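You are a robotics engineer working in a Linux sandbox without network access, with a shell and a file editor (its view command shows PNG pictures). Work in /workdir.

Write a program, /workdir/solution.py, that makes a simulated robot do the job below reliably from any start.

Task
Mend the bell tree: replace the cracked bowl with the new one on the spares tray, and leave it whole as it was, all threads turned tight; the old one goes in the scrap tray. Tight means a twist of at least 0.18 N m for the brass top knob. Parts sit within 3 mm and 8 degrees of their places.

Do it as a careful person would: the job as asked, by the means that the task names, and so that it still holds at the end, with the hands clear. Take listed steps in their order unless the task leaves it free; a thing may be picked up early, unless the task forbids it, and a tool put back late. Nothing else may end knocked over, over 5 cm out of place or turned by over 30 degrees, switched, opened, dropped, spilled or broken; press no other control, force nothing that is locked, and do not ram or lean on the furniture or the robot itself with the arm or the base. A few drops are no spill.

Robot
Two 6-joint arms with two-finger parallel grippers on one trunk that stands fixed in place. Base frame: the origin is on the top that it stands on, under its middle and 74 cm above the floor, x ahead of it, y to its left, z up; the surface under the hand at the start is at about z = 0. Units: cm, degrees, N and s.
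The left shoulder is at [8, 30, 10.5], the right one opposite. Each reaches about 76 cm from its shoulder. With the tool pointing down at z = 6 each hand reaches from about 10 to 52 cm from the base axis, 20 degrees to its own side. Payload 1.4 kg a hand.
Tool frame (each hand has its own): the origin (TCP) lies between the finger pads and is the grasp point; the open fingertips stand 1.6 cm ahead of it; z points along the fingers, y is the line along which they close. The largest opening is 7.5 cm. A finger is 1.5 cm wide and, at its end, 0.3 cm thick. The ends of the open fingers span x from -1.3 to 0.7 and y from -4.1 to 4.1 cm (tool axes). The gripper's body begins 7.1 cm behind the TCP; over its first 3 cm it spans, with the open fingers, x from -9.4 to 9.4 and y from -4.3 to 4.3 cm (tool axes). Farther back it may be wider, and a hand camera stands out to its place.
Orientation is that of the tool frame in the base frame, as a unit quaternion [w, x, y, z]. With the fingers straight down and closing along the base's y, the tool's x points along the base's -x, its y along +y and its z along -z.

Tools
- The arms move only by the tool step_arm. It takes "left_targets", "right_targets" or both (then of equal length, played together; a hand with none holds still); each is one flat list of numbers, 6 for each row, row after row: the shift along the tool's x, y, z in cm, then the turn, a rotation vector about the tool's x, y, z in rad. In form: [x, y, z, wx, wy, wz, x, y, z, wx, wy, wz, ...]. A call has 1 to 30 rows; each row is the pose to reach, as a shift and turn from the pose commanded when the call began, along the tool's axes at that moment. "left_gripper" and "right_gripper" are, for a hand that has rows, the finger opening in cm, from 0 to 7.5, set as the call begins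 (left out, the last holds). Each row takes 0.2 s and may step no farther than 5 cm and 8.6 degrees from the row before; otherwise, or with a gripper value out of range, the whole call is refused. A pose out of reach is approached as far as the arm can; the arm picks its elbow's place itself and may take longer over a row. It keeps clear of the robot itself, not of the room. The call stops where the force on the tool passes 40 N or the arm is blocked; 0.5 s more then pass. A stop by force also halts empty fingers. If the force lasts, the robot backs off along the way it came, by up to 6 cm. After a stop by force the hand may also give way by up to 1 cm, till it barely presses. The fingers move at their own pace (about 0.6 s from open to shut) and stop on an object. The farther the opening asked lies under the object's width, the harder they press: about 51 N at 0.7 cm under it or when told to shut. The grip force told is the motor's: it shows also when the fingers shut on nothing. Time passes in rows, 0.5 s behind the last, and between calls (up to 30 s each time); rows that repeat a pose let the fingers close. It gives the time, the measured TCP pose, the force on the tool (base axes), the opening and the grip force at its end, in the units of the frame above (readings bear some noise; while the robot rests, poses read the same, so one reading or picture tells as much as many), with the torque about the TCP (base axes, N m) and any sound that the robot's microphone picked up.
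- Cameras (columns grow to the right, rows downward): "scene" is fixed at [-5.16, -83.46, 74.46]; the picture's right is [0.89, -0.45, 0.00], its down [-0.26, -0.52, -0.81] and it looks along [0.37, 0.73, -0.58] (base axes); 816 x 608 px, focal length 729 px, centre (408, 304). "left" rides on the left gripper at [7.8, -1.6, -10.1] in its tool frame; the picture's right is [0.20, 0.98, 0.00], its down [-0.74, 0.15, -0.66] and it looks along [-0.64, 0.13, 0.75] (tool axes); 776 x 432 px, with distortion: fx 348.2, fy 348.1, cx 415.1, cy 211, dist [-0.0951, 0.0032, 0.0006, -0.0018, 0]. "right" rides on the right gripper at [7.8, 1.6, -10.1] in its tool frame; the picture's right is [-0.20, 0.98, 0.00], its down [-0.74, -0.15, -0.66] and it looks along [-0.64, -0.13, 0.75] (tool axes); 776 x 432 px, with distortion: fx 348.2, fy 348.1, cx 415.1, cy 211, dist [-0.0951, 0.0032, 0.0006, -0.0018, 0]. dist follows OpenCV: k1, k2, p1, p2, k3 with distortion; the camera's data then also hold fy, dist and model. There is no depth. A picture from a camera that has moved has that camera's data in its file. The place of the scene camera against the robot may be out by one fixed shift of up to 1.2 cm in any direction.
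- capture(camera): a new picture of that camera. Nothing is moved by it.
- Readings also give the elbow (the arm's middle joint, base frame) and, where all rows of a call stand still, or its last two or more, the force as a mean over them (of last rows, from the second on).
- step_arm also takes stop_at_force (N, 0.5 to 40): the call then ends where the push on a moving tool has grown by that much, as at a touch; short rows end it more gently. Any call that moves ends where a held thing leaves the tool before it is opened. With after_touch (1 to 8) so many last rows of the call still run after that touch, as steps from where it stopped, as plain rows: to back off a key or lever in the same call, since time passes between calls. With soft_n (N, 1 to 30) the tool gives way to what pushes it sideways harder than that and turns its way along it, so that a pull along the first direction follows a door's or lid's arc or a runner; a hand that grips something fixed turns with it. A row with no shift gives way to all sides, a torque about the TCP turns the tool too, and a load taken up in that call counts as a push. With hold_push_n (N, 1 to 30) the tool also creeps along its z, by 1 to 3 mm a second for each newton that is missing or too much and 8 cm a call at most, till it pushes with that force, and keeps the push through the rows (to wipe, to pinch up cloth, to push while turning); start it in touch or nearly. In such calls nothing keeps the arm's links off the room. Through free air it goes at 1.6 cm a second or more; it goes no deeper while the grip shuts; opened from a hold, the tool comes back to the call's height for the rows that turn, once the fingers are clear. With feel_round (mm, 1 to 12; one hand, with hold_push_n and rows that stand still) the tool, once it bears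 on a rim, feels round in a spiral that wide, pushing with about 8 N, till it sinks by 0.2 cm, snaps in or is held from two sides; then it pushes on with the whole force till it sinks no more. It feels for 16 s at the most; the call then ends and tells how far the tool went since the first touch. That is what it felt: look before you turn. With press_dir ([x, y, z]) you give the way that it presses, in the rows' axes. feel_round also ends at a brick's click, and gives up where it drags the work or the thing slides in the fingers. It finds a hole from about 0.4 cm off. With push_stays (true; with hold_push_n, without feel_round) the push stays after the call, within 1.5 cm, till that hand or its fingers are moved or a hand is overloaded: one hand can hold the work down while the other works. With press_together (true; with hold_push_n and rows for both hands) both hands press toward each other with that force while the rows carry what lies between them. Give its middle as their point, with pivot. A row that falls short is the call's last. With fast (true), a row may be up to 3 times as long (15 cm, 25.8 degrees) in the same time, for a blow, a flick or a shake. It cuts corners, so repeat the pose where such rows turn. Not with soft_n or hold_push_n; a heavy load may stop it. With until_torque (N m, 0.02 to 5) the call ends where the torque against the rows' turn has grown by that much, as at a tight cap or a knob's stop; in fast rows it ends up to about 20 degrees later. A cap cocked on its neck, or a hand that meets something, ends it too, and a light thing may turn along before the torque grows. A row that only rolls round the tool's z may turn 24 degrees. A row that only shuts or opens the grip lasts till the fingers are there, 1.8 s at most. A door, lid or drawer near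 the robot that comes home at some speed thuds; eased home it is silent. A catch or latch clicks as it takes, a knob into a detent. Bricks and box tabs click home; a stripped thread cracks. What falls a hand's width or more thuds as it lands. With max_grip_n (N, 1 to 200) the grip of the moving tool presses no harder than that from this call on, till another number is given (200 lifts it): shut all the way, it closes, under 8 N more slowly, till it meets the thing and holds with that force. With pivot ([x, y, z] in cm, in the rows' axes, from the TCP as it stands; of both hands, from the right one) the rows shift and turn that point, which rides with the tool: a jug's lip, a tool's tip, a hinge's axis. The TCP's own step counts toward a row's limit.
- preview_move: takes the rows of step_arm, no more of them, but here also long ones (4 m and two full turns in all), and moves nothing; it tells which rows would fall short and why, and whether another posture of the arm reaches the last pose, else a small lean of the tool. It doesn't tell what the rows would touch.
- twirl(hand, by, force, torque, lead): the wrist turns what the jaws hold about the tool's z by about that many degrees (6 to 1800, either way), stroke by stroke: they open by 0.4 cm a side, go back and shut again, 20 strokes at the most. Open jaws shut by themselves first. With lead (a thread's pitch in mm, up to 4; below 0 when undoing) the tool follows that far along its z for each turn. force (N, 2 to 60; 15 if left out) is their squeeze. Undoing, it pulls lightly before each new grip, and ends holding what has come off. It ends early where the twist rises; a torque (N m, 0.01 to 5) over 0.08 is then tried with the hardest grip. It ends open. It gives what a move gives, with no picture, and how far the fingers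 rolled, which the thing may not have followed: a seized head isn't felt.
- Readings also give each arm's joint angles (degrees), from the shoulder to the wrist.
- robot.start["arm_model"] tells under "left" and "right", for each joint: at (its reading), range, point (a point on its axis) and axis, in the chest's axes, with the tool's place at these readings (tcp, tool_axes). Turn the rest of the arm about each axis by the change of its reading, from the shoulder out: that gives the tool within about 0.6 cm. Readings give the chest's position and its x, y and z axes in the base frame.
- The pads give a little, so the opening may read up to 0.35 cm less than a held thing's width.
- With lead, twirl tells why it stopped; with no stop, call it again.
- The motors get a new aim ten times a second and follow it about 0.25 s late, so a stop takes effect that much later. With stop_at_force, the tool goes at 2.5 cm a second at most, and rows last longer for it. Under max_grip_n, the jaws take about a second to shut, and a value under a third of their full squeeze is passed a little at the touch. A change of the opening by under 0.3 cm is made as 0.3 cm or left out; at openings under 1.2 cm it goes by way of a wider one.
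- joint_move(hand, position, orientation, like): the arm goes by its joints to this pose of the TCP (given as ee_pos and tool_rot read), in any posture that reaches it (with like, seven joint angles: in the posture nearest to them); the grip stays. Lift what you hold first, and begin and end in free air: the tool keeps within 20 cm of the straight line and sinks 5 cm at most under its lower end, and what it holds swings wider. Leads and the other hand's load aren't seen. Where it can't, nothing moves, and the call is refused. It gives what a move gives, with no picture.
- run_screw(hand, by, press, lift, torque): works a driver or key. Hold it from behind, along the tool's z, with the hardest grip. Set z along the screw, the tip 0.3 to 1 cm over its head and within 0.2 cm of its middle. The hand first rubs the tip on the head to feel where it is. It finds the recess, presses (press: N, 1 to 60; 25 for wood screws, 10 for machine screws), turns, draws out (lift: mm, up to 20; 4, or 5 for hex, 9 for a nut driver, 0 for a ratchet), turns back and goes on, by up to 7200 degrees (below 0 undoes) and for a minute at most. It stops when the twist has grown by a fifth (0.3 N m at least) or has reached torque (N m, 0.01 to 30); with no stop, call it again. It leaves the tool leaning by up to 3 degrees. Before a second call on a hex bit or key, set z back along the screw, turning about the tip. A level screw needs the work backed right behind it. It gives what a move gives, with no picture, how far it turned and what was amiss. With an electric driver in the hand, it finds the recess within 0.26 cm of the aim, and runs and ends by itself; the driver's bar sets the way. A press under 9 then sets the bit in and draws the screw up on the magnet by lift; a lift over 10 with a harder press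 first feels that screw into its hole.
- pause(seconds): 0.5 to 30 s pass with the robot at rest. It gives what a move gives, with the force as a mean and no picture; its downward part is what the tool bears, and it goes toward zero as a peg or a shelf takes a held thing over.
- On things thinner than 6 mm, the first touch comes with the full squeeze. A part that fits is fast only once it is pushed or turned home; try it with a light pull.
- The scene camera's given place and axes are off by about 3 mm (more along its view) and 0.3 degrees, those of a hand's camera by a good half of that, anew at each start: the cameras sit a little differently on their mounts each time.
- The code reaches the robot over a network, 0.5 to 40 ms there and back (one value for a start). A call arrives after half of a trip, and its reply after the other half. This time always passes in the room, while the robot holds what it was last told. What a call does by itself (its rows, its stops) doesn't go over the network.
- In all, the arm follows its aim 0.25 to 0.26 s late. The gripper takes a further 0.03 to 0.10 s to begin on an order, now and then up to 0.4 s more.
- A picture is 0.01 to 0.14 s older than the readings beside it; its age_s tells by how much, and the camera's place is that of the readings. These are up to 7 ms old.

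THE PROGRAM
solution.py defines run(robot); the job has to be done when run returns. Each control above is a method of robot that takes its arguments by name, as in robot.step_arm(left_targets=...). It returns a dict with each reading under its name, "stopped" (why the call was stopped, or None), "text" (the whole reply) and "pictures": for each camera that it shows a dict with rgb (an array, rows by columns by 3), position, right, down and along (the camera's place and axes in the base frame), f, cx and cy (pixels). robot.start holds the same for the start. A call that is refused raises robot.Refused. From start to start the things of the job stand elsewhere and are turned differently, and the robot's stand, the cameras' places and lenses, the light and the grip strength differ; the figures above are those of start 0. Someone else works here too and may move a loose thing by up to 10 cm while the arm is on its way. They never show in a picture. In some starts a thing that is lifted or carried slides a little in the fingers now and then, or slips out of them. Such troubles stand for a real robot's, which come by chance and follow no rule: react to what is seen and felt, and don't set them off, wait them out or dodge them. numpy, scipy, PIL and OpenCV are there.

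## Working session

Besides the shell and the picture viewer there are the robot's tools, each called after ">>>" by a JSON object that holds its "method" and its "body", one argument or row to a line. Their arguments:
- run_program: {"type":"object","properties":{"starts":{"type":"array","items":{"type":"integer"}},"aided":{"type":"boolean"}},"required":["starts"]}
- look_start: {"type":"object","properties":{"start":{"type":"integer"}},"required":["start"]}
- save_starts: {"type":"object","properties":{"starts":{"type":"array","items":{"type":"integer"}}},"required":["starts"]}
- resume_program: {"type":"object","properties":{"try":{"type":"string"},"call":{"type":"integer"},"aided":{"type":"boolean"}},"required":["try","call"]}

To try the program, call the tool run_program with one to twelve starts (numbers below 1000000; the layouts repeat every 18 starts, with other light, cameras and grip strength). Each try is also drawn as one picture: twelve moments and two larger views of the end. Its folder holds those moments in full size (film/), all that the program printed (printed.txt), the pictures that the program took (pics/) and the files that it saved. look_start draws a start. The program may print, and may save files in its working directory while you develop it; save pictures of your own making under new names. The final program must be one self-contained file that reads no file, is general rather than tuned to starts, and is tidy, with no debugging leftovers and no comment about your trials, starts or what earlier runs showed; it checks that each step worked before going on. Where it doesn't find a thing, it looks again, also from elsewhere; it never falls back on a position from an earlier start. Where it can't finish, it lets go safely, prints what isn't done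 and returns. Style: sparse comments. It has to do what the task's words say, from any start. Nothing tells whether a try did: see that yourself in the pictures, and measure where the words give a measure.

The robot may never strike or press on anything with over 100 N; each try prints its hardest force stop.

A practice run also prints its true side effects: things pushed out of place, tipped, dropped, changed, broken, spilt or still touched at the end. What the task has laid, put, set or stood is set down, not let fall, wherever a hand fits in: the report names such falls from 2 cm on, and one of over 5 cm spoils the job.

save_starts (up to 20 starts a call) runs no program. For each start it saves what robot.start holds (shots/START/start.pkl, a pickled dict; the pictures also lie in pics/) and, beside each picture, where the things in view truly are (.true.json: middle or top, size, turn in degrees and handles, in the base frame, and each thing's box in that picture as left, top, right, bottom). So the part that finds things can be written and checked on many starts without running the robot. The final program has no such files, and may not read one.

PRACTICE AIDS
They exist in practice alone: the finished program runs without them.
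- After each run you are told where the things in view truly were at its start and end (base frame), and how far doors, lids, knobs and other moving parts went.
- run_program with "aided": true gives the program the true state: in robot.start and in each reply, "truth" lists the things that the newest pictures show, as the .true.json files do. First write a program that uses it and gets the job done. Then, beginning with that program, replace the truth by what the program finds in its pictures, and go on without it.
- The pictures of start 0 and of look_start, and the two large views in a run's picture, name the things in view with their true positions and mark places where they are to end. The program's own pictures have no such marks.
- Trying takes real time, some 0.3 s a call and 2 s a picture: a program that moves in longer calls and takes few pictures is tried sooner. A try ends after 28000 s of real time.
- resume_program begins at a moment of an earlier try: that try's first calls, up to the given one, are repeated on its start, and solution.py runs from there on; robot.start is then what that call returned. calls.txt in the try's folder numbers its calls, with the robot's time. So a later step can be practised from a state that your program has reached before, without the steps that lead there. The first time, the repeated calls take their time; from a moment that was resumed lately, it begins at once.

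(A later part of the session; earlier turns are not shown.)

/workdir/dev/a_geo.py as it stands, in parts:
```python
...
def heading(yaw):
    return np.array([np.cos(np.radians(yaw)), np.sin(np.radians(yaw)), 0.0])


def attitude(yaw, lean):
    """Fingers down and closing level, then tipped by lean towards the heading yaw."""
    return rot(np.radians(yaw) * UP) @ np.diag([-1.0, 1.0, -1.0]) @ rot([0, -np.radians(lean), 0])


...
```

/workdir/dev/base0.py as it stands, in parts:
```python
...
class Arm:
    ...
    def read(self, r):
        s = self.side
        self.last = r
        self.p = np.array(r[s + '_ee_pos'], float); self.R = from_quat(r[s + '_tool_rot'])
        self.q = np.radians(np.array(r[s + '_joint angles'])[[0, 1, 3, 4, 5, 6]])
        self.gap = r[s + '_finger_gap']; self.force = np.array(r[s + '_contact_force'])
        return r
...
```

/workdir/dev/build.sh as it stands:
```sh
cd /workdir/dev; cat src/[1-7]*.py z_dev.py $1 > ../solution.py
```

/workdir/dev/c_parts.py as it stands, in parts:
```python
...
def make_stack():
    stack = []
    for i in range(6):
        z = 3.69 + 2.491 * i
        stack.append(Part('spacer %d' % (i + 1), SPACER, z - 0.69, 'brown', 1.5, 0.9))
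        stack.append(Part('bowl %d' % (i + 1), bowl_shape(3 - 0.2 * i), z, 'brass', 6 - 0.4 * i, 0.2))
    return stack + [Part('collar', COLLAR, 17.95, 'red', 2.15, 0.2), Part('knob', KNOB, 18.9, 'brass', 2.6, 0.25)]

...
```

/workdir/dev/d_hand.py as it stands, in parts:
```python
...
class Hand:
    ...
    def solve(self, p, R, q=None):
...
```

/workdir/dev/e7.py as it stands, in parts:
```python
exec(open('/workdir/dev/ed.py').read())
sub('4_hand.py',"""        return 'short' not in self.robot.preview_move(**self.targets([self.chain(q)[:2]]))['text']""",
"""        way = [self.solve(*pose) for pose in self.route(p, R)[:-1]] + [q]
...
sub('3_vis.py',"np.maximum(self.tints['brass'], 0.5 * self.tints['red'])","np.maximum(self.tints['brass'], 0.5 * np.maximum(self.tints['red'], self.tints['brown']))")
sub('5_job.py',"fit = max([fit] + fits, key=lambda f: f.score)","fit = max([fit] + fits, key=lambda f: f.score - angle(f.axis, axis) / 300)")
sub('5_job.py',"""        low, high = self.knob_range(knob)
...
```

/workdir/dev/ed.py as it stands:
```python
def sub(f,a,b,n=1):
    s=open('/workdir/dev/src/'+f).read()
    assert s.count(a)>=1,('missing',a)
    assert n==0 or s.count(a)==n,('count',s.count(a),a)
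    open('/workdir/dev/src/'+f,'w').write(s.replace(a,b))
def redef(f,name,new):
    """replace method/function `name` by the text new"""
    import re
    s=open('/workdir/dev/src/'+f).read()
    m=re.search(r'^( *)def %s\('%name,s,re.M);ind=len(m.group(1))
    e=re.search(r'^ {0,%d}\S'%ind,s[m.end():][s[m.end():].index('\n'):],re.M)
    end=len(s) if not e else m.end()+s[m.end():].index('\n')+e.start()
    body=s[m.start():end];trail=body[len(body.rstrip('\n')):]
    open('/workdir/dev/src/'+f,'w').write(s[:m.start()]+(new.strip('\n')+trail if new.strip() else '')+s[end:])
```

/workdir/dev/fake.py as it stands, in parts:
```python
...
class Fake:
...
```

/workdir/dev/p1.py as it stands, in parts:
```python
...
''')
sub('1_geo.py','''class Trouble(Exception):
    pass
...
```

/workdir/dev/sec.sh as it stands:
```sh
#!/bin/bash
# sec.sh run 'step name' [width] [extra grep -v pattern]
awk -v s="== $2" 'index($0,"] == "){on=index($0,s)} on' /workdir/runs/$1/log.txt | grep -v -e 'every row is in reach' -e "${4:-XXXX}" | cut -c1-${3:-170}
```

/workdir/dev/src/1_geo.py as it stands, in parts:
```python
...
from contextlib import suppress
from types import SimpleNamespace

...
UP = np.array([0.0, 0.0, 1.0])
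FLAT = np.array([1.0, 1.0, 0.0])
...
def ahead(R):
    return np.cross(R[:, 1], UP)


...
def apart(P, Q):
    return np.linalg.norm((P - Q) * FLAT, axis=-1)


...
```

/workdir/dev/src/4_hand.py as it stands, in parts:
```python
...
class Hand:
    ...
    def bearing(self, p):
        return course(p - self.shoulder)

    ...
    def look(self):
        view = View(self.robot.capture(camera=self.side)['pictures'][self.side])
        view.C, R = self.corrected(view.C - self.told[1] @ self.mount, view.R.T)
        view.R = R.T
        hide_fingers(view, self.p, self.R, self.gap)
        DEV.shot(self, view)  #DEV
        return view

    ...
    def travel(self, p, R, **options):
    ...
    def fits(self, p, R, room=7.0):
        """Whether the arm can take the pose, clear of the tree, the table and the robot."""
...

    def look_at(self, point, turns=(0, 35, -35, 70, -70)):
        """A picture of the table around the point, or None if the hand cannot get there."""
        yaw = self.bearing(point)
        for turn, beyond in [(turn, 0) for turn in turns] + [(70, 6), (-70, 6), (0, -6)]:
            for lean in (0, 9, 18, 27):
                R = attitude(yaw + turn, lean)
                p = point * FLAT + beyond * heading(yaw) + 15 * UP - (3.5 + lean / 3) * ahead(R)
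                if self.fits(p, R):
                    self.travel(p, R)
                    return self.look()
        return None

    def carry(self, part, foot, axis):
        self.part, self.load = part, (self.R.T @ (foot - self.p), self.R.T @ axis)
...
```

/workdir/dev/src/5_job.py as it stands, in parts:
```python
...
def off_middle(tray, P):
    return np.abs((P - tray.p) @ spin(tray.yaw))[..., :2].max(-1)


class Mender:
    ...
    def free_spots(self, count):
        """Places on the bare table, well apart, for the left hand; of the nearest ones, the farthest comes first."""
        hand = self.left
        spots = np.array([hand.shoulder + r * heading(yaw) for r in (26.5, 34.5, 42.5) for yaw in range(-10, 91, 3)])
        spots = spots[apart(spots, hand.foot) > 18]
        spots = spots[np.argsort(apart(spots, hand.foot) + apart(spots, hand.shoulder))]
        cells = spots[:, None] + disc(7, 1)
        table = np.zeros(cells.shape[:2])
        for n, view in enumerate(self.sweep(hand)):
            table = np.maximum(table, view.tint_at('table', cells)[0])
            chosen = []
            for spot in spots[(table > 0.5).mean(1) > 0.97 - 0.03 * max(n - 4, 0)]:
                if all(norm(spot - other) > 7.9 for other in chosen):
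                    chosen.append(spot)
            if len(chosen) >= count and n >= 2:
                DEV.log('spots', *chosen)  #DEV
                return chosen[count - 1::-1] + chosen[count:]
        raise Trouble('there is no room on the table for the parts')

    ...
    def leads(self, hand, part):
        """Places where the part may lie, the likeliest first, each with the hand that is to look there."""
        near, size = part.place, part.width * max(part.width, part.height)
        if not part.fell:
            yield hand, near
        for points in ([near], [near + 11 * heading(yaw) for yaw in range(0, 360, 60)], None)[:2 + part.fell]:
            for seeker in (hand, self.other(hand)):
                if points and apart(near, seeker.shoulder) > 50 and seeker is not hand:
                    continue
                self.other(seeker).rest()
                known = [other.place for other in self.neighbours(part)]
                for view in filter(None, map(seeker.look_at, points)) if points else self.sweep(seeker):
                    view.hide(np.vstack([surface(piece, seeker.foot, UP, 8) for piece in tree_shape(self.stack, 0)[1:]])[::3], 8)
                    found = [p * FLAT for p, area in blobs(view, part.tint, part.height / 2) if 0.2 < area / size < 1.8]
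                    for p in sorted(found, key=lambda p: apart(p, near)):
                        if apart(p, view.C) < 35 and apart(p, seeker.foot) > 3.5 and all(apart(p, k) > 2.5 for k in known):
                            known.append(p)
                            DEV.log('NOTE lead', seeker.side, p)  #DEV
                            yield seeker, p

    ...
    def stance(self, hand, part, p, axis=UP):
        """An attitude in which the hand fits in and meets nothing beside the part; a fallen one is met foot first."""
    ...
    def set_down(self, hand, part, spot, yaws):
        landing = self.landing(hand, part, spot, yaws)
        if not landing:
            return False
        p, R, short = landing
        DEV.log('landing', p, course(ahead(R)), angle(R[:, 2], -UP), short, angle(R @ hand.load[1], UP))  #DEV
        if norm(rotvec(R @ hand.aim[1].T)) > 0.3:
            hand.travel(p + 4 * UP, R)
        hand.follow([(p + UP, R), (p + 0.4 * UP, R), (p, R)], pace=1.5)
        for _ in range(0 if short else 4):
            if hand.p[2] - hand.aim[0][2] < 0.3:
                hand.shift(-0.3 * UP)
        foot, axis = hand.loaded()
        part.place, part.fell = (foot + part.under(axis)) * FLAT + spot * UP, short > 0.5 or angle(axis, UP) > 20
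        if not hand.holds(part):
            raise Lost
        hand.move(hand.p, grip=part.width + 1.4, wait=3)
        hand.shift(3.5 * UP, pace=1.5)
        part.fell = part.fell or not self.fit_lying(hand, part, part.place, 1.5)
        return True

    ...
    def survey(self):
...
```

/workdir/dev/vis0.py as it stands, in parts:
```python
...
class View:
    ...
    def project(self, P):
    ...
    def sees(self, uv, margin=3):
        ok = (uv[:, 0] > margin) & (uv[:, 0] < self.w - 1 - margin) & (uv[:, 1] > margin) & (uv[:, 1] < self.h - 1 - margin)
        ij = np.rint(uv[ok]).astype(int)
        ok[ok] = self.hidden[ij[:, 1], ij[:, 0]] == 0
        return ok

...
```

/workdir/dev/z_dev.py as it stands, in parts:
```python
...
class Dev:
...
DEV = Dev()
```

```bash
cd /workdir/dev; ./sec.sh 019_start69 'putting on spacer 5' 230 'preview' | head -70;  ./sec.sh 019_start69 'taking off spacer 5' 230 'preview' | tail -16
```

```text
[287 358 811s] == putting on spacer 5 [('bell tr', 12.4, [24.8, 6.9, 10.1], -75.0, 0), ('wooden ', 1.5, [24.8, 6.9, 11.6], -75.0, 0), ('bowl', 4.8, [24.9, 7.0, 12.1], 137.0, 0), ('wooden ', 1.5, [26.4, 43.3, 1.1], 4.0, 0), ('bowl'
[290 362 814s]     mv l [27.17 43.18  5.96] err [-0.06 -0.2   0.1 ] [-0.1  0.1  0.3] F [5.4 0.2 2.9] Tz 0.14 gap 7.49 0.1
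[291 362 815s]   shot 61 left putting on spacer 5
[291 362 815s]   fit spacer 5 [32.71 43.78  1.83] [ 0.1 -0.2] score 0.21 hue 0.0 sup -4.95
[292 365 817s]     mv r [ 33.   -29.99  18.  ] err [0.18 0.11 0.13] [-0.  -0.4  0.1] F [-3.2 -1.5 -6.1] Tz 0.1 gap 7.49 0.0
[294 367 819s]     mv l [26.19 38.18 15.  ] err [ 0.03 -0.01 -0.11] [ 0.1 -0.  -0. ] F [-1.5  2.  -0.4] Tz -0.07 gap 7.49 0.1
[295 367 819s]   shot 62 left putting on spacer 5
[297 369 821s]     mv l [33.75 41.65 15.  ] err [-0.37  0.05 -0.04] [-0.1  0.6  0.5] F [-4.6 -2.  -3.8] Tz 0.05 gap 7.49 0.0
[298 370 821s] anchor [-0.02  0.02 -0.01]
[299 370 822s]   shot 63 left putting on spacer 5
[301 371 823s]     mv l [29.26 49.51 15.  ] err [-0.13 -0.12 -0.  ] [0.1 0.1 0. ] F [-2.  -3.4 -3.4] Tz 0.0 gap 7.49 0.1
[302 371 824s]   shot 64 left putting on spacer 5
[304 373 825s]     mv l [19.42 48.43 15.  ] err [0.31 0.09 0.04] [ 0.4 -0.1  0.6] F [2.9 2.7 2.7] Tz 0.07 gap 7.49 0.1
[305 373 826s]   shot 65 left putting on spacer 5
[307 375 829s]     mv l [27.83 33.58 15.  ] err [ 0.12  0.2  -0.06] [ 0.  -0.4 -0.2] F [1.3 1.8 1.7] Tz -0.09 gap 7.49 0.0
[308 375 829s]   shot 66 left putting on spacer 5
[310 378 831s]     mv l [26.19 38.18 15.  ] err [ 0.26  0.01 -0.03] [ 0.1 -0.3 -0.2] F [4.1 1.3 2.8] Tz -0.04 gap 7.49 0.1
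[311 378 832s]   shot 67 left putting on spacer 5
[313 379 833s]     mv l [33.75 41.65 15.  ] err [-0.21  0.09  0.01] [-0.1  0.5  0.3] F [-4.9 -1.  -2.5] Tz 0.09 gap 7.49 0.1
[314 379 834s]   shot 68 left putting on spacer 5
[316 381 835s]     mv l [29.26 49.51 15.  ] err [0.01 0.06 0.14] [ 0.3 -0.2  0.1] F [-1.4 -1.6 -1.8] Tz 0.07 gap 7.49 0.2
[317 381 836s]   shot 69 left putting on spacer 5
[319 382 837s]     mv l [19.42 48.43 15.  ] err [0.23 0.09 0.03] [-0.  -0.2 -0. ] F [4.7 3.5 2.7] Tz 0.07 gap 7.49 0.0
[320 382 838s]   shot 70 left putting on spacer 5
[322 385 841s]     mv l [27.83 33.58 15.  ] err [ 0.14 -0.03  0.2 ] [ 0.1 -0.3 -0.2] F [4.4 2.5 4. ] Tz -0.07 gap 7.49 0.1
[323 385 842s]   shot 71 left putting on spacer 5
[325 388 844s]     mv l [25.89 39.39 15.  ] err [ 0.25 -0.08  0.03] [-0.1 -0.4 -0.5] F [ 0.6 -0.4 -0.5] Tz -0.03 gap 7.49 0.0
[326 388 845s]   shot 72 left putting on spacer 5
[328 390 846s]     mv l [16.92 49.1  15.  ] err [-0.1  -0.01  0.07] [-0.   0.2  0.3] F [ 2.6 -1.1  0.9] Tz 0.08 gap 7.49 0.1
[329 390 847s]   shot 73 left putting on spacer 5
[331 394 850s]     mv l [33.4  27.61 15.  ] err [-0.23  0.28  0.04] [-0.   0.2  0.2] F [3.4 1.1 0.1] Tz 0.0 gap 7.49 0.0
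[332 394 850s] anchor [ 0.    0.04 -0.01]
[333 394 851s]   shot 74 left putting on spacer 5
[335 397 853s]     mv l [26.86 50.87 15.  ] err [-0.14 -0.23 -0.06] [0.  0.2 0.6] F [-1.2 -2.8 -1.1] Tz 0.01 gap 7.49 0.0
[336 397 853s]   shot 75 left putting on spacer 5
[338 402 857s]     mv l [18.83  9.89 15.  ] err [0.03 0.03 0.23] [ 0.1 -0.2 -0. ] F [ 0.  -5.9  4.5] Tz 0.06 gap 7.49 0.1
[339 402 858s]   shot 76 left putting on spacer 5
[339 402 858s] NOTE lead left [ 29.59 -14.02   0.  ]
[341 406 862s]     mv l [21.52 -9.01 15.  ] err [-0.07 -0.2   0.31] [-0.3 -0.2 -0.1] F [ 0.6 -0.6  4.3] Tz -0.06 gap 7.49 0.1
[342 406 863s]   shot 77 left putting on spacer 5
[345 411 867s]     mv l [ 27.74 -13.96   6.36] err [0.11 0.01 0.01] [ 0. -0.  0.] F [ 2.7 -8.9  3.3] Tz -0.05 gap 7.49 0.1
[346 411 868s]   shot 78 left putting on spacer 5
[346 411 870s] NOTE lies [ 0.65 -0.76  0.01] [('wooden ', 1.5, [24.8, 6.9, 6.6], -75.0, 0), ('wooden ', 1.5, [24.8, 6.9, 9.1], -75.0, 0), ('wooden ', 1.5, [24.8, 6.9, 11.6], -75.0, 0), ('wooden ', 1.5, [17.9, 39.8, 1.1], 4.0, 0), 
[349 417 874s]     mv l [ 28.29 -12.51   6.36] err [-0.09  0.05  0.08] [-0.2  0.1  0.2] F [-0.2 -0.8  2.2] Tz 0.03 gap 7.49 0.0
[350 417 875s]   shot 79 left putting on spacer 5
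[350 417 875s]   fit spacer 5 [ 27.6  -14.11   2.28] [-37.5  43.3] score 0.56 hue 0.17 sup 17.1
[352 422 878s]     mv l [12.99 -0.09 15.  ] err [0.11 0.01 0.28] [-0.4 -0.8 -0. ] F [-2.2  6.2 -3.6] Tz -0.02 gap 7.49 0.1
[353 422 879s]   shot 80 left putting on spacer 5
[353 422 879s] NOTE lead left [ 29.83 -11.45   0.  ]
[355 425 882s]     mv l [21.61 -6.68 15.  ] err [-0.24  0.03  0.32] [-0.4 -0.1 -0.3] F [ 1.7 -6.8  4.3] Tz -0.04 gap 7.49 0.1
[356 425 883s]   shot 81 left putting on spacer 5
[359 431 888s]     mv l [ 28.04 -11.93   6.36] err [0.11 0.08 0.24] [-0.2 -0.1 -0.1] F [-5.2 11.7 -2.4] Tz -0.01 gap 7.49 0.0
[360 431 889s]   shot 82 left putting on spacer 5
[360 431 892s] NOTE lies [-0.61 -0.79  0.02] [('wooden ', 1.5, [24.8, 6.9, 6.6], -75.0, 0), ('wooden ', 1.5, [24.8, 6.9, 9.1], -75.0, 0), ('wooden ', 1.5, [24.8, 6.9, 11.6], -75.0, 0), ('wooden ', 1.5, [17.9, 39.8, 1.1], 4.0, 0), 
[361 439 898s]     mv l [33.   30.01 18.  ] err [ 0.36 -0.06 -0.2 ] [-0.  -0.4  0.1] F [ 5.9 -1.6  3.7] Tz 0.12 gap 7.49 0.2
[362 440 899s] anchor [ 0.01 -0.01  0.  ]
[364 442 900s]     mv r [ 23.13 -32.    15.  ] err [ 0.29 -0.17  0.04] [ 0.5 -0.3 -0.2] F [4.3 0.7 2.6] Tz -0.05 gap 7.49 0.0
[365 442 901s]   shot 83 right putting on spacer 5
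[365 442 902s] NOTE lead right [ 22.29 -16.81   0.  ]
[367 444 903s]     mv r [ 22.53 -20.3   15.  ] err [ 0.   -0.09 -0.02] [ 0.  -0.  -0.4] F [-2.  -3.6 -4.1] Tz 0.01 gap 7.49 0.1
[368 444 904s]   shot 84 right putting on spacer 5
[371 448 907s]     mv r [ 20.45 -16.62   6.36] err [-0.12  0.15  0.3 ] [ 0.3  0.2 -0.1] F [ 1.6 -0.7  5.2] Tz 0.07 gap 7.49 0.0
[372 448 908s]   shot 85 right putting on spacer 5
[372 448 909s] NOTE lies [-0.01 -1.   -0.01] [('wooden ', 1.5, [24.8, 6.9, 6.6], -75.0, 0), ('wooden ', 1.5, [24.8, 6.9, 9.1], -75.0, 0), ('wooden ', 1.5, [24.8, 6.9, 11.6], -75.0, 0), ('wooden ', 1.5, [17.9, 39.8, 1.1], 4.0, 0), 
[377 454 913s]     mv r [ 22.27 -18.73   6.36] err [-0.03 -0.02  0.05] [-0.2  0.1 -0. ] F [ 1.2 -0.1  2.9] Tz 0.02 gap 7.49 0.1
[378 454 914s]   shot 86 right putting on spacer 5
[378 454 914s]   fit spacer 5 [ 21.31 -17.04   0.36] [ -0.1 -57.3] score 0.55 hue 0.4 sup 16.73
[381 455 915s]     mv r [ 21.27 -20.13   6.36] err [ 0.09 -0.03  0.13] [-0.5 -0.3 -0.1] F [ 2.6 -1.4  1.5] Tz 0.07 gap 7.49 0.0
[382 455 916s]   shot 87 right putting on spacer 5
[382 455 916s]   fit spacer 5 [ 21.28 -17.12   0.53] [ -1.9 -57.3] score 0.62 hue 0.42 sup 19.42
[209 291 717s]     mv l [26.92  7.3  15.53] err [ 0.09 -0.13  0.17] [ 0.1 -0.1 -0. ] F [-0.2  0.1  0.8] Tz 0.03 gap 1.51 30.0
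[210 292 719s]     mv l [26.92  7.3  17.13] err [ 0.17 -0.11  0.18] [-0.1 -0.3  0.1] F [-2.2  1.6 -2.2] Tz 0.01 gap 1.51 29.2
[211 292 719s]   shot 43 left taking off spacer 5
[211 292 719s]   fit stayed [27.19  7.01 11.2 ] [-0.1  1. ] score 0.74 hue 0.58 sup 56.91
[211 292 719s]   fit came [26.53  7.13 13.33] [-0.9  3. ] score 0.31 hue 0.2 sup 0.95
[212 294 722s]     mv l [26.92  7.3  23.76] err [ 0.18 -0.13  0.25] [-0.1 -0.3 -0.1] F [-1.1  1.8 -3.7] Tz 0.02 gap 1.51 29.5
[215 298 726s]     mv l [28.18 43.87  6.46] err [ 0.01 -0.16  0.04] [-0.2  0.2 -0.2] F [-2.  -0.2  0.3] Tz -0.08 gap 1.51 29.5
[216 298 726s]   shot 44 left taking off spacer 5
[216 298 727s]   fit held [28.35 43.8   3.88] [-0.7  0.8] score 0.8 hue 0.73 sup 21.54
[218 298 727s] landing [28.32 43.94  2.63] 32.0 32.0 0 1.13
[219 299 728s]     mv l [28.32 43.94  2.63] err [0.14 0.03 0.27] [ 0.1 -0.2 -0. ] F [0.2 0.1 2.2] Tz -0.01 gap 1.51 29.6
[220 300 729s]     mv l [28.32 43.94  2.33] err [0.26 0.11 0.54] [ 0.1 -0.4 -0.2] F [-0.2 -0.4  5.2] Tz 0.01 gap 1.51 29.7
[221 302 730s]     mv l [28.58 44.04  2.88] err [-0.18 -0.09 -0.21] [-0.2  0.1 -0.1] F [-1.7 -0.8 -1.1] Tz -0.01 gap 2.91 0.2
[222 303 731s]     mv l [28.58 44.04  6.38] err [-0.09 -0.03 -0.25] [-0.2  0.1  0. ] F [ 0.6 -0.6 -3.4] Tz 0.05 gap 2.91 0.0
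[223 303 731s]   shot 45 left taking off spacer 5
[223 303 731s]   fit spacer 5 [28.72 44.17  0.37] [-0.6 -0.7] score 0.81 hue 0.62 sup 33.93
```

```bash
cd /workdir/dev; sed -n 1,80p fake.py; grep -h "preview" ../runs/019_start69/log.txt | cut -d']' -f2- | sort | uniq -c | sort -rn | head -12 | cut -c1-330
```

```text
"""Crude offline stand-in for the robot: ideal kinematics, flat-colour pictures, no physics."""
import sys,json,glob,os
os.system("bash /workdir/dev/build.sh "+os.environ.get("X",""))
exec(compile(open('/workdir/solution.py').read(),'/workdir/solution.py','exec'))
os.makedirs('/tmp/fake',exist_ok=True)
class Fake:
    class Refused(Exception): pass
    def __init__(s,n,events=()):
        s.start=pickle.load(open(f'/workdir/shots/{n}/start.pkl','rb'));T={};s.events=list(events)
        for f in glob.glob(f'/workdir/shots/{n}/pics/*.true.json'):
            for t in json.load(open(f))['things']:
                if 'centre' in t and not (t['name']=='bowl' and t['centre'][2]>2): T[t['name']]=[np.array(t['centre'])*FLAT,t.get('yaw')]
        s.T=T;s.foot=T['bell tree stand'][0];s.t=0;s.n=0
        s.H={k:Hand(s,k) for k in ('left','right')};s.pose={k:h.told for k,h in s.H.items()};s.gap={k:7.5 for k in s.H};s.held={k:None for k in s.H};s.q={k:h.q for k,h in s.H.items()};s.sq={k:0 for k in s.H}
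        s.cam={}
        for k,h in s.H.items():
            v=View(s.start['pictures'][k]);s.cam[k]=(h.told[1].T@(v.C-h.told[0]),v.R@h.told[1],h.mount)
        s.parts=make_stack()
        for p in s.parts: p.p=s.foot+p.seat*UP;p.a=UP;p.col=(200,150,40) if p.tint=='brass' else (130,45,38) if p.tint=='red' else (80,44,31)
        s.parts[7].col=(80,72,30);new=make_stack()[7];new.p=T['bowl'][0]+0.6*UP;new.a=UP;new.col=(200,150,40);new.name='new';s.knob=s.parts[-1];s.parts.append(new)
        s.turns=0;s.Tz=0;s.cmd=dict(s.pose)
    def reply(s,stopped=None,text=''):
        r=dict(stopped=stopped,text=text or (stopped or ''),time_s=round(s.t,1))
        for k in s.H:
            p,R=s.pose[k];r.update({k+'_ee_pos':p,k+'_tool_rot':np.roll(Rotation.from_matrix(R).as_quat(),1),k+'_joint angles':np.insert(np.degrees(s.q[k]),2,0),k+'_finger_gap':s.gap[k],k+'_finger_force':s.sq[k],k+'_torque':[0,0,s.Tz],k+'_contact_force':[0,0,0]})
        return r
    def rest(s,part):
        d=norm((part.p-s.foot)*FLAT)
        if d<0.7:
            if d>0.2 and part.p[2]+part.hole>19.7 and getattr(part,'off',0): return 20.1-part.hole
            return part.seat+(min(s.turns,5.5)*0.109 if part is s.knob else 0)
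        for n,z in (('spares tray',.6),('scrap tray',.4)):
            if np.abs(spin(-s.T[n][1])@(part.p-s.T[n][0]))[:2].max()<5.5: return z
        return 2.4 if d<5 else 0
    def low(s,part): return min(surface(pc,part.p,part.a,24)[:,2].min() for pc in part.shape)
    def drop(s,k):
        part=s.held[k][0];s.held[k]=None
        lim=dict(bowl=80,spacer=30,collar=60,knob=50)[part.kind];t=angle(part.a,UP);mid=part.p+part.a*part.height/2
        fall=s.low(part)-s.rest(part)
        part.a=UP if t<lim else -UP if t>180-lim or part.kind=='bowl' else unit(part.a*FLAT)
        part.p=mid-part.a*part.height/2
        if part.a[2]<-.9 and part.tint=='red': part.p=part.p+part.a*part.height;part.a=UP
        part.p[2]+=s.rest(part)-s.low(part)
        if fall>0.4: print('   fall',part.name,round(fall,1))
    def setgrip(s,k,g):
        p,R=s.pose[k]
        if s.held[k] and g>s.gap[k]: s.drop(k)
        if s.held[k]: return
        for part in sorted(s.parts,key=lambda x:-x.width):
            P=(np.vstack([surface(np.linspace(pc[0],pc[-1],2) if 0 else pc,part.p,part.a,24) for pc in part.shape]+[surface(np.array([(part.width/2,z) for z in np.linspace(0,part.height if part.tint=='red' else .8,6)]),part.p,part.a,24)])-p)@R
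            m=(P[:,2]<1.6)&(P[:,2]>-1)&(P[:,0]<.7)&(P[:,0]>-.5-0.8*(1.6-P[:,2]))&(np.abs(P[:,1])<s.gap[k]/2+.1)
            if m.any() and np.ptp(P[m,1])>max(g,.5):
                part.p=part.p-R[:,1]*(P[m,1].max()+P[m,1].min())/2
                s.held[k]=(part,R.T@(part.p-p),R.T@part.a);s.gap[k]=np.ptp(P[m,1])-0.1;s.sq[k]=30;return
        s.gap[k]=g;s.sq[k]=0
    def ik(s,k,p,R):
        h=s.H[k];q=h.solve(p,R,s.q[k]);c=p+R@CAMERA
        if (norm((c-h.shoulder)*FLAT)<9.5 and c[2]<14) or norm(c*FLAT)<6: return None
        return q
    def preview_move(s,**o):
        k=list(o)[0].split('_')[0];rs=np.array(o[k+'_targets']).reshape(-1,6);p0,R0=s.cmd[k]
        return dict(text='ok' if all(s.ik(k,p0+R0@r[:3],R0@rot(r[3:])) is not None for r in rs) else 'short')
    def joint_move(s,hand,position,orientation,like):
        s.t+=.8;return s.reply()
    def step_arm(s,**o):
        k=[x for x in o if x.endswith('targets')][0].split('_')[0];rows=np.array(o[k+'_targets']).reshape(-1,6);p0,R0=s.cmd[k]
        assert len(rows)<=30
        f=3 if o.get('fast') else 1;prev=np.zeros(6)
        for r in rows:
            if norm(r[:3]-prev[:3])>5*f or np.degrees(norm(rotvec(rot(r[3:])@rot(prev[3:]).T)))>8.6*f: raise s.Refused('step')
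            prev=r
        if k+'_gripper' in o: s.setgrip(k,o[k+'_gripper'])
        s.t+=.55;s.Tz=0
        for r in rows:
            s.t+=.2;p,R=p0+R0@r[:3],R0@rot(r[3:]);q=s.ik(k,p,R)
            if q is None: s.cmd[k]=s.pose[k];print('   OUT OF REACH',k,p,DEV.tag);return s.reply(text='out of reach')
            s.cmd[k]=p,R;stop=None
            if s.held[k]:
                part,lp,la=s.held[k];was=part.p;part.p,part.a=p+R@lp,R@la;dz=max(0,s.rest(part)-s.low(part))
                if part.p[2]+part.hole>20.2: part.off=1
    202      preview every row is in reach
      1      preview right hand would fall short: row 3, 4, 5 (row 3: the arm would meet the robot's body; short by 1.8 cm and 48.0 degrees; another posture of the arm reaches the last pose)
      1      preview right hand would fall short: row 3, 4, 5 (row 3: the arm would meet the robot's body; short by 1.8 cm and 47.0 degrees; another posture of the arm reaches the last pose)
```

```bash
cd /workdir/dev; cat moved.py; cat ev.py | head -50; ./sec.sh 019_start70 'putting on spacer 5' 210 'preview|shot' | head -48
```

```text
import pickle,glob,sys,numpy as np,re
for d in sorted(sum([glob.glob('/workdir/runs/%s_*'%a) for a in sys.argv[1:]],[])):
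    last={};out=[];tag=''
    for l in open(d+'/log.txt'):
        m=re.search(r'\] == (.*?) \[',l)
        if m: tag=m.group(1)
        m=re.search(r'^\[(\d+).*fit ((?:the|bowl|spacer)[^[]*) \[(.*?)\].*score (\S+) hue (\S+)',l)
        if m:
            p=np.array(m.group(3).split(),float);n=m.group(2)
            if n in last and np.linalg.norm((p-last[n])[:2])>0.8 or float(m.group(4))<.62: out.append((m.group(1),n,(p-last.get(n,p)).round(1).tolist(),m.group(4),m.group(5)))
            last[n]=p
        m=re.search(r'^\[(\d+).*fit held \[(.*?)\] \[(.*?)\].*score (\S+) hue (\S+)',l)
        if m and (np.abs(np.array(m.group(3).split(),float)).max()>7 or float(m.group(4))<.6): out.append((m.group(1),tag[-8:],'held',m.group(3),m.group(4)))
    print(d.split('/')[-1],out)
import sys;args=sys.argv[1:];sys.argv=sys.argv[:1]
exec(open('/workdir/dev/fake.py').read())
def slip(tag,cond,tip=None,by=(0,0,0)):
    def e(s,k):
        if s.held[k] and tag in DEV.tag and cond(s,s.held[k][0]):
            part=s.held[k][0];part.p=part.p+by
            if tip is not None: part.a=tip
            s.drop(k);s.gap[k]=0;print('   slip',part.name,part.p.round(1),part.a.round(1));return True
    e.stop='the held thing left the tool';return e
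def move(tag,what,by,after=1):
    c=[0]
    def e(s,k):
        if tag in DEV.tag:
            c[0]+=1
            if c[0]<after: return
            b=np.array(by,float)
            if what=='tree':
                for p in s.parts:
                    if apart(p.p,s.foot)<1: p.p=p.p+b
                s.foot=s.foot+b
            elif what in s.T:
                for p in s.parts:
                    if apart(p.p,s.T[what][0])<6 and p.p[2]<1: p.p=p.p+b
                s.T[what][0]=s.T[what][0]+b
            else:
                p=[p for p in s.parts if p.name==what][0];p.p=p.p+b;p.p[2]+=s.rest(p)-s.low(p)
            print('   moved',what);return True
    return e
away=lambda d:(lambda s,p:apart(p.p,s.foot)>d)
near=lambda d:(lambda s,p:apart(p.p,s.foot)<d)
C={
'a':(0,[slip('off the knob',away(12),heading(40))]),
'b':(1,[slip('off spacer 6',away(8),heading(100))]),
'c':(2,[slip('off bowl 6',away(10),-UP)]),
'd':(3,[slip('on the collar',near(12),heading(10))]),
'e':(4,[slip('scrapping',away(7))]),
'f':(5,[slip('off the knob',lambda s,p:p.p[2]>21,heading(200),(3,-12,0))]),
'g':(6,[slip('on the new',near(2),None,(3.5,2,0))]),
'h':(7,[move('on the new','spares tray',(3,-9,0),3)]),
'i':(8,[move('scrapping','scrap tray',(-3,-9,0),25)]),
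'j':(9,[move('off the knob','tree',(3,-8,0),2)]),
'k':(10,[move('on bowl 5','tree',(-3,-6,0),55)]),
'l':(11,[move('on the new','new',(-2,-9,0),3)]),
'm':(12,[move('on the knob','the knob',(7,-6,0),3)]),
'n':(13,[move('on spacer 5','spacer 5',(6,6,0),3),slip('on spacer 6',lambda s,p:p.p[2]>2,heading(-30))]),
'o':(14,[slip('off spacer 5',lambda s,p:p.p[2]>21,heading(60),(4,1,0))]),
'p':(16,[slip('off bowl 5',lambda s,p:p.p[2]>21,None,(-9,-6,0))]),
}
for a in args[0]:
    print('case',a);go(*C[a])
[299 378 856s] == putting on spacer 5 [('bell tr', 12.4, [22.9, -5.5, 10.1], -89.0, 0), ('wooden ', 1.5, [23.0, -5.5, 11.6], -89.0, 0), ('bowl', 4.8, [23.0, -5.5, 12.1], -141.0, 0), ('wooden ', 1.5, [35.0, 29.7
[300 381 858s]     mv r [ 32.99 -30.    18.  ] err [0.2  0.1  0.21] [-0.  -0.3 -0.1] F [-4.3  1.7 -4.3] Tz -0.1 gap 7.51 0.0
[302 384 860s]     mv l [28.98 29.68 15.  ] err [ 0.12  0.18 -0.08] [ 0.2 -0.3 -0.1] F [ 4.1 -0.5  2.4] Tz 0.06 gap 6.59 0.1
[303 384 861s]   shot 62 left putting on spacer 5
[303 384 861s] NOTE lead left [33.96 29.65  0.  ]
[305 386 862s]     mv l [31.92 26.81 15.  ] err [-0.1  -0.01 -0.07] [ 0.2  0.1 -0.1] F [-3.2  1.7 -3.7] Tz -0.08 gap 6.59 0.1
[306 386 863s]   shot 63 left putting on spacer 5
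[309 389 865s]     mv l [32.11 29.67  5.96] err [0.04 0.01 0.1 ] [ 0.  -0.2  0.4] F [-0.1 -0.8  2.1] Tz 0.05 gap 7.49 0.1
[310 389 866s]   shot 64 left putting on spacer 5
[310 389 867s] NOTE lies [-1.    0.09  0.01] [('wooden ', 1.5, [35.0, 29.7, 0.8], -95.0, 90), ('wooden ', 1.5, [32.2, 37.8, 1.1], -12.0, 0)]
[313 392 870s]     mv l [31.98 29.83  5.96] err [-0.01 -0.05  0.07] [-0.1  0.3  0.2] F [ 2.8 -2.6  4.4] Tz 0.16 gap 7.49 0.0
[314 392 870s]   shot 65 left putting on spacer 5
[314 392 871s]   fit spacer 5 [35.42 29.58  0.66] [-57.1   4.6] score 0.84 hue 0.81 sup 30.27
[315 394 872s]     mv l [33.84 29.72  2.97] err [-0.05 -0.04  0.12] [ 0.2 -0.1  0.1] F [-0.7  0.4 -0.2] Tz 0.01 gap 4.48 0.1
[316 394 873s]   shot 66 left putting on spacer 5
[316 394 873s]   fit spacer 5 [35.08 29.49  0.72] [-57.2   3.6] score 0.82 hue 0.79 sup 31.1
[317 395 873s]     mv l [33.5  29.63  1.83] err [-0.05 -0.12  0.21] [ 0.1  0.  -0.2] F [5.2 1.5 0.9] Tz -0.08 gap 3.47 0.1
[318 395 874s]     mv l [33.5  29.63  1.83] err [ 0.07 -0.08  0.02] [ 0.1 -0.1 -0.1] F [-0.9  0.6  0.7] Tz -0.01 gap 3.47 0.0
[319 398 876s]     mv l [33.5  29.63  1.83] err [ 0.1  -0.06  0.02] [-0.  -0.2 -0. ] F [ 0.4 -0.2  0.7] Tz 0.03 gap 1.4 27.3
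[320 399 877s]     mv l [33.5  29.63  5.33] err [-0.1   0.1  -0.28] [0.  0.  0.1] F [-0.3 -3.7 -0.7] Tz 0.15 gap 1.4 27.7
[323 400 879s]     mv l [32.14 29.54  6.46] err [-0.16  0.23 -0.  ] [-0.2  0.  -0. ] F [-5.7 -0.3 -3.2] Tz -0.13 gap 1.4 28.3
[324 400 880s]   shot 67 left putting on spacer 5
[324 400 880s]   fit held [33.34 29.73  4.83] [-54.9  -1. ] score 0.84 hue 0.69 sup 15.76
[326 400 880s] landing [33.4  29.57  2.24] -1.0 24.0 0 17.6
[327 403 883s]     mv l [33.4  29.57  6.24] err [ 0.07 -0.11 -0.16] [-0.1 -0.4  0. ] F [-4.3 -0.1  0.5] Tz 0.03 gap 1.4 27.9
[328 404 885s]     mv l [33.4  29.57  2.24] err [ 0.01 -0.06  0.22] [-0.1 -0.3  0. ] F [1.6 0.3 1. ] Tz 0.0 gap 1.4 27.7
[329 405 886s]     mv l [33.4  29.57  1.94] err [ 0.   -0.02  0.25] [-0.1 -0.3  0. ] F [-0.1 -0.2  1. ] Tz 0.04 gap 1.4 27.7
[330 406 886s]     mv l [33.4  29.57  1.64] err [-0.02 -0.11  0.42] [-0.1 -0.2 -0.1] F [1.3 0.1 3.3] Tz -0.05 gap 1.4 27.7
[331 407 888s]     mv l [33.38 29.47  2.06] err [-0.02  0.03  0.03] [-0.1 -0.2 -0.1] F [0.3 0.  0.3] Tz 0.0 gap 2.92 0.0
[332 408 888s]     mv l [33.38 29.47  5.56] err [ 0.01  0.1  -0.33] [-0.1  0.   0.1] F [ 4.6  0.5 -2. ] Tz 0.03 gap 2.92 0.2
[333 408 889s]   shot 68 left putting on spacer 5
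[333 408 889s]   fit spacer 5 [33.01 29.67 -0.83] [ 0.1 -0.1] score 0.77 hue 0.89 sup 20.74
[336 411 891s]     mv l [30.62 29.47  5.96] err [-0.1   0.04  0.14] [0.1 0.1 0.1] F [-0.1 -0.3  3.4] Tz -0.02 gap 7.49 0.1
[337 411 892s]   shot 69 left putting on spacer 5
[337 411 892s]   fit spacer 5 [33.35 29.58 -0.19] [-0.6 -0.3] score 0.82 hue 0.91 sup 30.73
[338 413 894s]     mv l [33.   29.59  2.87] err [-0.14 -0.06 -0.09] [0.1 0.1 0.1] F [-3.2 -1.8  2.3] Tz 0.1 gap 3.47 0.1
[339 413 895s]   shot 70 left putting on spacer 5
[339 413 895s]   fit spacer 5 [33.29 29.59 -0.2 ] [-0.4 -0.2] score 0.8 hue 0.8 sup 36.22
[340 414 896s]     mv l [32.94 29.6   2.26] err [-0.01 -0.07  0.13] [ 0.2 -0.1  0.1] F [-0.1  0.4  1.2] Tz 0.0 gap 3.19 0.1
[341 415 896s]     mv l [32.94 29.6   2.26] err [-0.03 -0.04  0.1 ] [ 0.2 -0.1  0.1] F [ 0.8 -2.1  2. ] Tz 0.07 gap 3.19 0.0
[342 417 898s]     mv l [32.94 29.6   2.26] err [-0.04  0.03 -0.12] [ 0.1  0.2 -0.2] F [ 0.5 -0.1  0.4] Tz 0.02 gap 1.44 29.4
[343 418 900s]     mv l [32.94 29.6   5.76] err [-0.16 -0.03 -0.22] [ 0.1  0.3 -0.2] F [-0.6 -0.4 -0.9] Tz -0.01 gap 1.44 29.6
[345 422 904s]     mv l [19.47 -0.86 24.  ] err [-0.27  0.1   0.02] [ 0.1  0.1 -0.1] F [3.2 0.9 2.2] Tz -0.13 gap 1.44 28.8
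[346 422 904s]   shot 71 left putting on spacer 5
[346 422 905s]   fit tree [22.68 -6.22 20.18] [ 0.7 -0. ] score 0.75 hue 0.62 sup 80.23
[348 425 908s]     mv r [ 14.91 -17.39  18.  ] err [ 0.08 -0.03  0.1 ] [-0.3  0.2  0.2] F [ 2.  -0.2  4. ] Tz 0.04 gap 7.51 0.1
[349 425 909s]   shot 72 right putting on spacer 5
[349 425 909s]   fit tree [23.54 -5.16 20.13] [-0. -0.] score 0.78 hue 0.55 sup 165.56
```

```bash
cd /workdir/dev; ./sec.sh 019_start70 'taking off spacer 5' 210 'preview|shot' | tail -14; grep "== scrapping" ../runs/019_start70/log.txt | grep -o "('wooden[^)]*)"; grep -h "spots" ../runs/019_start{69,70,67,88}/log.txt | cut -c1-170; python3 moved.py 018 019 | cut -c1-400
```

```text
[225 307 749s]     mv l [22.25 -5.7  17.16] err [ 0.09 -0.09  0.15] [-0.1 -0.1 -0. ] F [-2.1  3.5 -5.6] Tz 0.0 gap 1.49 27.4
[226 307 750s]   shot 44 left taking off spacer 5
[226 307 750s]   fit stayed [22.49 -6.06 11.27] [0.4 0.8] score 0.71 hue 0.44 sup 54.15
[226 307 750s]   fit came [21.77 -5.33 13.66] [-0.9 -2. ] score 0.27 hue 0.13 sup -3.73
[227 310 753s]     mv l [22.25 -5.7  23.76] err [ 0.06 -0.04  0.32] [-0.1 -0.2 -0.1] F [-2.3  5.  -5.8] Tz 0.03 gap 1.49 26.9
[230 313 757s]     mv l [32.14 29.54  6.46] err [0.   0.03 0.16] [ 0.2 -0.1  0.1] F [0.5 0.5 1.8] Tz 0.0 gap 1.49 27.2
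[231 313 758s]   shot 45 left taking off spacer 5
[231 313 758s]   fit held [32.44 29.56  4.02] [-1.2  1.6] score 0.83 hue 0.9 sup 22.13
[233 313 759s] landing [32.21 29.53  2.62] -1.0 32.0 0 2.12
[234 315 760s]     mv l [32.21 29.53  2.62] err [-0.01  0.09  0.33] [ 0.1 -0.2  0.2] F [-0.8 -0.1  1.7] Tz -0.01 gap 1.49 27.6
[235 316 762s]     mv l [32.2  29.62  2.95] err [-0.04  0.03 -0.01] [0.2 0.1 0.1] F [-0.3  0.1  0.5] Tz 0.04 gap 2.9 0.2
[236 317 763s]     mv l [32.2  29.62  6.45] err [-0.22 -0.02 -0.18] [ 0.2  0.2 -0. ] F [ 0.1  0.1 -1.9] Tz -0.01 gap 2.9 0.0
[237 317 763s]   shot 46 left taking off spacer 5
[237 317 763s]   fit spacer 5 [35.72 29.62 -1.57] [-0.3 -0.3] score 0.53 hue 0.79 sup 12.57
('wooden ', 1.5, [35.0, 29.7, 0.8], -95.0, 90)
('wooden ', 1.5, [32.2, 37.8, 1.1], -12.0, 0)
[50 59 118s] spots [28.47 44.05  0.  ] [23.03 50.31  0.  ] [48.4  27.05  0.  ] [37.76 43.49  0.  ] [15.93 54.58  0.  ] [48.09 35.92  0.  ] [33.19 51.25  0.  ] [ 7.85 56.4
[54 58 124s] spots [32.49 29.54  0.  ] [39.97 24.01  0.  ] [31.33 37.75  0.  ] [40.36 33.01  0.  ] [27.7 45.2  0. ] [47.84 22.62  0.  ] [21.94 51.16  0.  ] [38.41 41.8   
[49 54 117s] spots [32.47 30.91  0.  ] [30.89 39.05  0.  ] [40.41 27.58  0.  ] [26.87 46.31  0.  ] [39.86 36.57  0.  ] [20.81 51.96  0.  ] [47.84 22.61  0.  ] [13.29 55.4
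[52 57 125s] spots [32.   35.05  0.  ] [39.97 24.    0.  ] [29.17 42.84  0.  ] [40.36 33.    0.  ] [47.84 22.61  0.  ] [24.06 49.37  0.  ] [38.41 41.79  0.  ] [17.19 54.0
018_start55 []
018_start56 []
018_start57 []
018_start58 []
018_start59 []
018_start60 []
018_start61 [('483', 'the knob', [0.1, -0.8, 3.5], '0.08', '0.0'), ('491', 'the knob', [-6.7, -2.6, -3.5], '0.74', '0.92')]
018_start62 []
018_start63 []
018_start64 [('277', 'the new bowl', [-0.1, -2.0, -0.1], '0.79', '0.99')]
018_start65 []
018_start66 []
019_start62 [('360', 'spacer 6', [2.2, 0.2, 0.0], '0.83', '0.96'), ('364', 'spacer 6', [5.7, 0.3, -0.1], '0.84', '0.98')]
019_start67 [('328', 'bowl 5', [-4.7, -0.5, 0.5], '0.07', '0.01'), ('336', 'bowl 5', [-2.8, -2.1, -0.6], '0.79', '0.99')]
019_start68 [('251', 'the new bowl', [0.0, 0.0, 0.0], '0.61', '1.0')]
019_start69 [('291', 'spacer 5', [4.0, -0.4, 1.5], '0.21', '0.0'), ('350', 'spacer 5', [-5.1, -57.9, 0.4], '0.56', '0.17'), ('378', 'spacer 5', [-6.3, -2.9, -1.9], '0.55', '0.4'), ('384', 'spacer 5', [-0.1, -0.1, 0.1], '0.61', '0.54'), ('405', 'spacer 5', [8.1, 2.8, 1.3], '0.49', '0.03'), ('418', 'spacer 5', [0.6, -1.9, -0.7], '0.54', '0.0'), ('439', 'spacer 5', [-6.1, 9.1, -1.6], '0.58', '0.19'),
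019_start70 [('237', 'spacer 5', [0.0, 0.0, 0.0], '0.53', '0.79'), ('324', 'spacer 5', 'held', '-54.9  -1. ', '0.84'), ('333', 'spacer 5', [-2.1, 0.2, -1.5], '0.77', '0.89'), ('525', 'the knob', [-0.1, 0.0, 0.0], '0.6', '0.97')]
019_start71 []
019_start72 []
019_start73 []
019_start77 []
019_start81 []
019_start88 [('303', 'spacer 5', [5.4, -1.3, 1.0], '0.41', '0.0'), ('311', 'spacer 5', [-3.6, -3.7, -1.0], '0.82', '0.99')]
019_start95 []
```

```bash
cd /workdir/dev; cat > t25.py <<'EOF'
import sys;sys.argv=sys.argv[:1]
exec(open('/workdir/dev/fake.py').read())
os.chdir('/tmp/fake')
r=Fake(15);job=Mender(r);h=job.left;h.foot=job.right.foot=r.foot
print(np.degrees(h.limits).round(0).tolist())
sp=make_stack()[8]
for z in (2.5,6,10,15,20):
  print('z',z)
  for turn in (0,45,90,135,180):
    row=[]
    for lean in (-20,-10,0,9,18,32,48):
        ok=[rr for rr in np.arange(4,66) if h.solve(h.shoulder+rr*heading(45)+z*UP,attitude(45+turn,lean)) is not None]
        row.append('%2d-%2d'%(min(ok),max(ok)) if ok else '  -  ')
    print('  turn %3d'%turn,*row)
EOF
tail -12 fake.py | cut -c1-200; python3 t25.py
```

```text
        bad=[(p.name,p.p.round(1)) for p in s.parts if p is not s.parts[7] and (norm(p.p-s.foot-p.seat*UP)>.3 or p.a[2]<.9)]
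        print('  t',round(s.t),'calls',DEV.calls,'pics',s.n,'turns',round(s.turns,3),'scrap',(s.parts[7].p-s.T['scrap tray'][0]).round(1),'bad',bad)
SAVE=True
def go(n,events=()):
    global DEV
    os.chdir('/tmp/fake');DEV=Dev();DEV.f=open(f'log{n}.txt','w');DEV.dump=lambda:0
    r=Fake(n,events);t0=time.time();print('start',n)
    try: run(r)
    except Exception: traceback.print_exc()
    r.report();print('  real',round(time.time()-t0),flush=True)
if __name__=='__main__':
    for n in sys.argv[1:]: go(int(n))
[[-147.0, 172.0], [-87.0, 117.0], [3.0, 174.0], [-87.0, 87.0], [3.0, 177.0], [-117.0, 117.0]]
z 2.5
  turn   0  4-34  4-40  4-46  4-50  4-54  7-60 14-65
  turn  45  4-38  4-43  4-47  4-50  4-53  6-57 10-62
  turn  90  4-49  4-50  4-50  4-50  4-50 12-49 28-46
  turn 135  6-26  5-20  4-12   -     -     -     -  
  turn 180   -     -     -     -     -     -     -  
z 6
  turn   0  4-30  4-37  4-44  4-48  4-52  4-59 12-65
  turn  45  4-35  4-40  4-45  4-48  4-51  8-56 11-61
  turn  90  4-47  4-48  4-48  5-48  7-48 12-47 28-43
  turn 135  6-26  7-20  8-12   -     -     -     -  
  turn 180   -     -     -     -     -     -     -  
z 10
  turn   0  6-23  5-33  4-40  4-46  4-51  4-57  9-64
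  turn  45  6-29  5-36  5-42  5-46  6-49  9-54 13-60
  turn  90  8-44  8-44  8-45  8-44 10-44 14-42 28-36
  turn 135 11-26 11-20 11-12   -     -     -     -  
  turn 180   -     -     -     -     -     -     -  
z 15
  turn   0   -     -   12-33  9-41  7-47  6-54  4-62
  turn  45   -     -   13-34 11-40 10-45 11-51 15-57
  turn  90 18-36 16-37 15-37 16-37 18-36   -     -  
  turn 135 15-26 16-20   -     -     -     -     -  
  turn 180   -     -     -     -     -     -     -  
z 20
  turn   0   -     -     -   19-32 13-42  8-51  5-59
  turn  45   -     -     -     -   17-38 15-47 17-54
  turn  90   -     -     -     -     -     -     -  
  turn 135 21-26   -     -     -     -     -     -  
  turn 180   -     -     -     -     -     -     -  
```

```bash
cd /workdir/dev; cat > p8.py <<'EOF'
exec(open('/workdir/dev/ed.py').read())
redef('4_hand.py', 'look_at', '''
    def look_at(self, point, turns=(0, 35, -35, 70, -70)):
        """A picture of the table around the point, or None if the hand cannot get there."""
        yaw = self.bearing(point)
        ways = [(turn, 0) for turn in turns] + [(70, 6), (-70, 6), (0, -6), (95, 11), (-95, 11)]
        for z, (turn, beyond), lean in product((15, 11), ways, (0, 9, 18, 27)):
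            R = attitude(yaw + turn, lean)
            p = point * FLAT + beyond * heading(yaw) + z * UP - (3.5 + lean * z / 45) * ahead(R)
            if self.fits(p, R):
                self.travel(p, R)
                return self.look()
        return None
''')
sub('1_geo.py', "from types import", "from itertools import product\nfrom types import")
sub('5_job.py', """        for _ in range(0 if short else 4):
            if hand.p[2] - hand.aim[0][2] < 0.3:
""", """        lag = hand.p[2] - hand.aim[0][2]
        for _ in range(0 if short else 5):
            if hand.p[2] - hand.aim[0][2] < lag + 0.16:
""")
sub('5_job.py', """                        if apart(p, view.C) < 35 and apart(p, seeker.foot) > 3.5 and all(apart(p, k) > 2.5 for k in known):
""", """                        aside = apart(p, seeker.foot) > 3.5 and (part is self.cracked or off_middle(self.scrap, p) > 8.5)
                        if aside and apart(p, view.C) < 35 and all(apart(p, k) > 2.5 for k in known):
""")
sub('5_job.py', "(26.5, 34.5, 42.5)", "(30.5, 38.5, 46.5)")
EOF
python3 p8.py; cat > t26.py <<'EOF'
import sys;sys.argv=sys.argv[:1]
exec(open('/workdir/dev/fake.py').read())
os.chdir('/tmp/fake');DEV=Dev();DEV.f=open('logx.txt','w');DEV.dump=lambda:0
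for lay in (15,5):
  r=Fake(lay);job=Mender(r);job.survey();h=job.left
  sp=make_stack()[8];bw=make_stack()[9]
  print('layout',lay,r.foot)
  for b in range(-30,121,25):
    row=[]
    for rr in (9,11,13,15,17,20,24,30,40,50,55,58,61):
        p=h.shoulder+rr*heading(b)
        if apart(p,r.foot)<8: row.append(' T ');continue
        try:
            v=h.look_at(p);s='-' if v is None else 'L' if v.sees(v.project((p+UP)[None]))[0] else 'h'
        except Trouble: s='!'
        row.append(s+('-' if job.stance(h,sp,p) is None else 's')+('-' if job.stance(h,bw,p) is None else 'b'))
    print('%4d'%b,*row)
EOF
python3 t26.py
```

```text
layout 15 [24.8  6.9  0. ]
 -30 L-- Lsb Lsb Lsb Lsb Lsb Lsb Lsb Lsb Lsb Lsb Lsb Lsb
  -5 L-- Lsb Lsb Lsb Lsb Lsb Lsb Lsb Lsb Lsb Lsb Lsb Lsb
  20 L-- Lsb Lsb Lsb Lsb Lsb Lsb Lsb Lsb Lsb Lsb Lsb Lsb
  45 L-- Lsb Lsb Lsb Lsb Lsb Lsb Lsb Lsb Lsb Lsb Lsb Lsb
  70 L-- Lsb Lsb Lsb Lsb Lsb Lsb Lsb Lsb Lsb Lsb Lsb Lsb
  95 L-- Lsb Lsb Lsb Lsb Lsb Lsb Lsb Lsb Lsb Lsb Lsb Lsb
 120 L-- Lsb Lsb Lsb Lsb Lsb Lsb Lsb Lsb Lsb Lsb Lsb Lsb
layout 5 [16.9 12.9  0. ]
 -30 L-- Lsb Lsb Lsb Lsb Lsb Lsb Lsb Lsb Lsb Lsb Lsb Lsb
  -5 L-- Lsb Lsb Lsb Lsb Lsb Lsb Lsb Lsb Lsb Lsb Lsb Lsb
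  20 L-- Lsb Lsb Lsb Lsb Lsb Lsb Lsb Lsb Lsb Lsb Lsb Lsb
  45 L-- Lsb Lsb Lsb Lsb Lsb Lsb Lsb Lsb Lsb Lsb Lsb Lsb
  70 L-- Lsb Lsb Lsb Lsb Lsb Lsb Lsb Lsb Lsb Lsb Lsb Lsb
  95 L-- Lsb Lsb Lsb Lsb Lsb Lsb Lsb Lsb Lsb Lsb Lsb Lsb
 120 L-- Lsb Lsb Lsb Lsb Lsb Lsb Lsb Lsb Lsb Lsb Lsb Lsb
```

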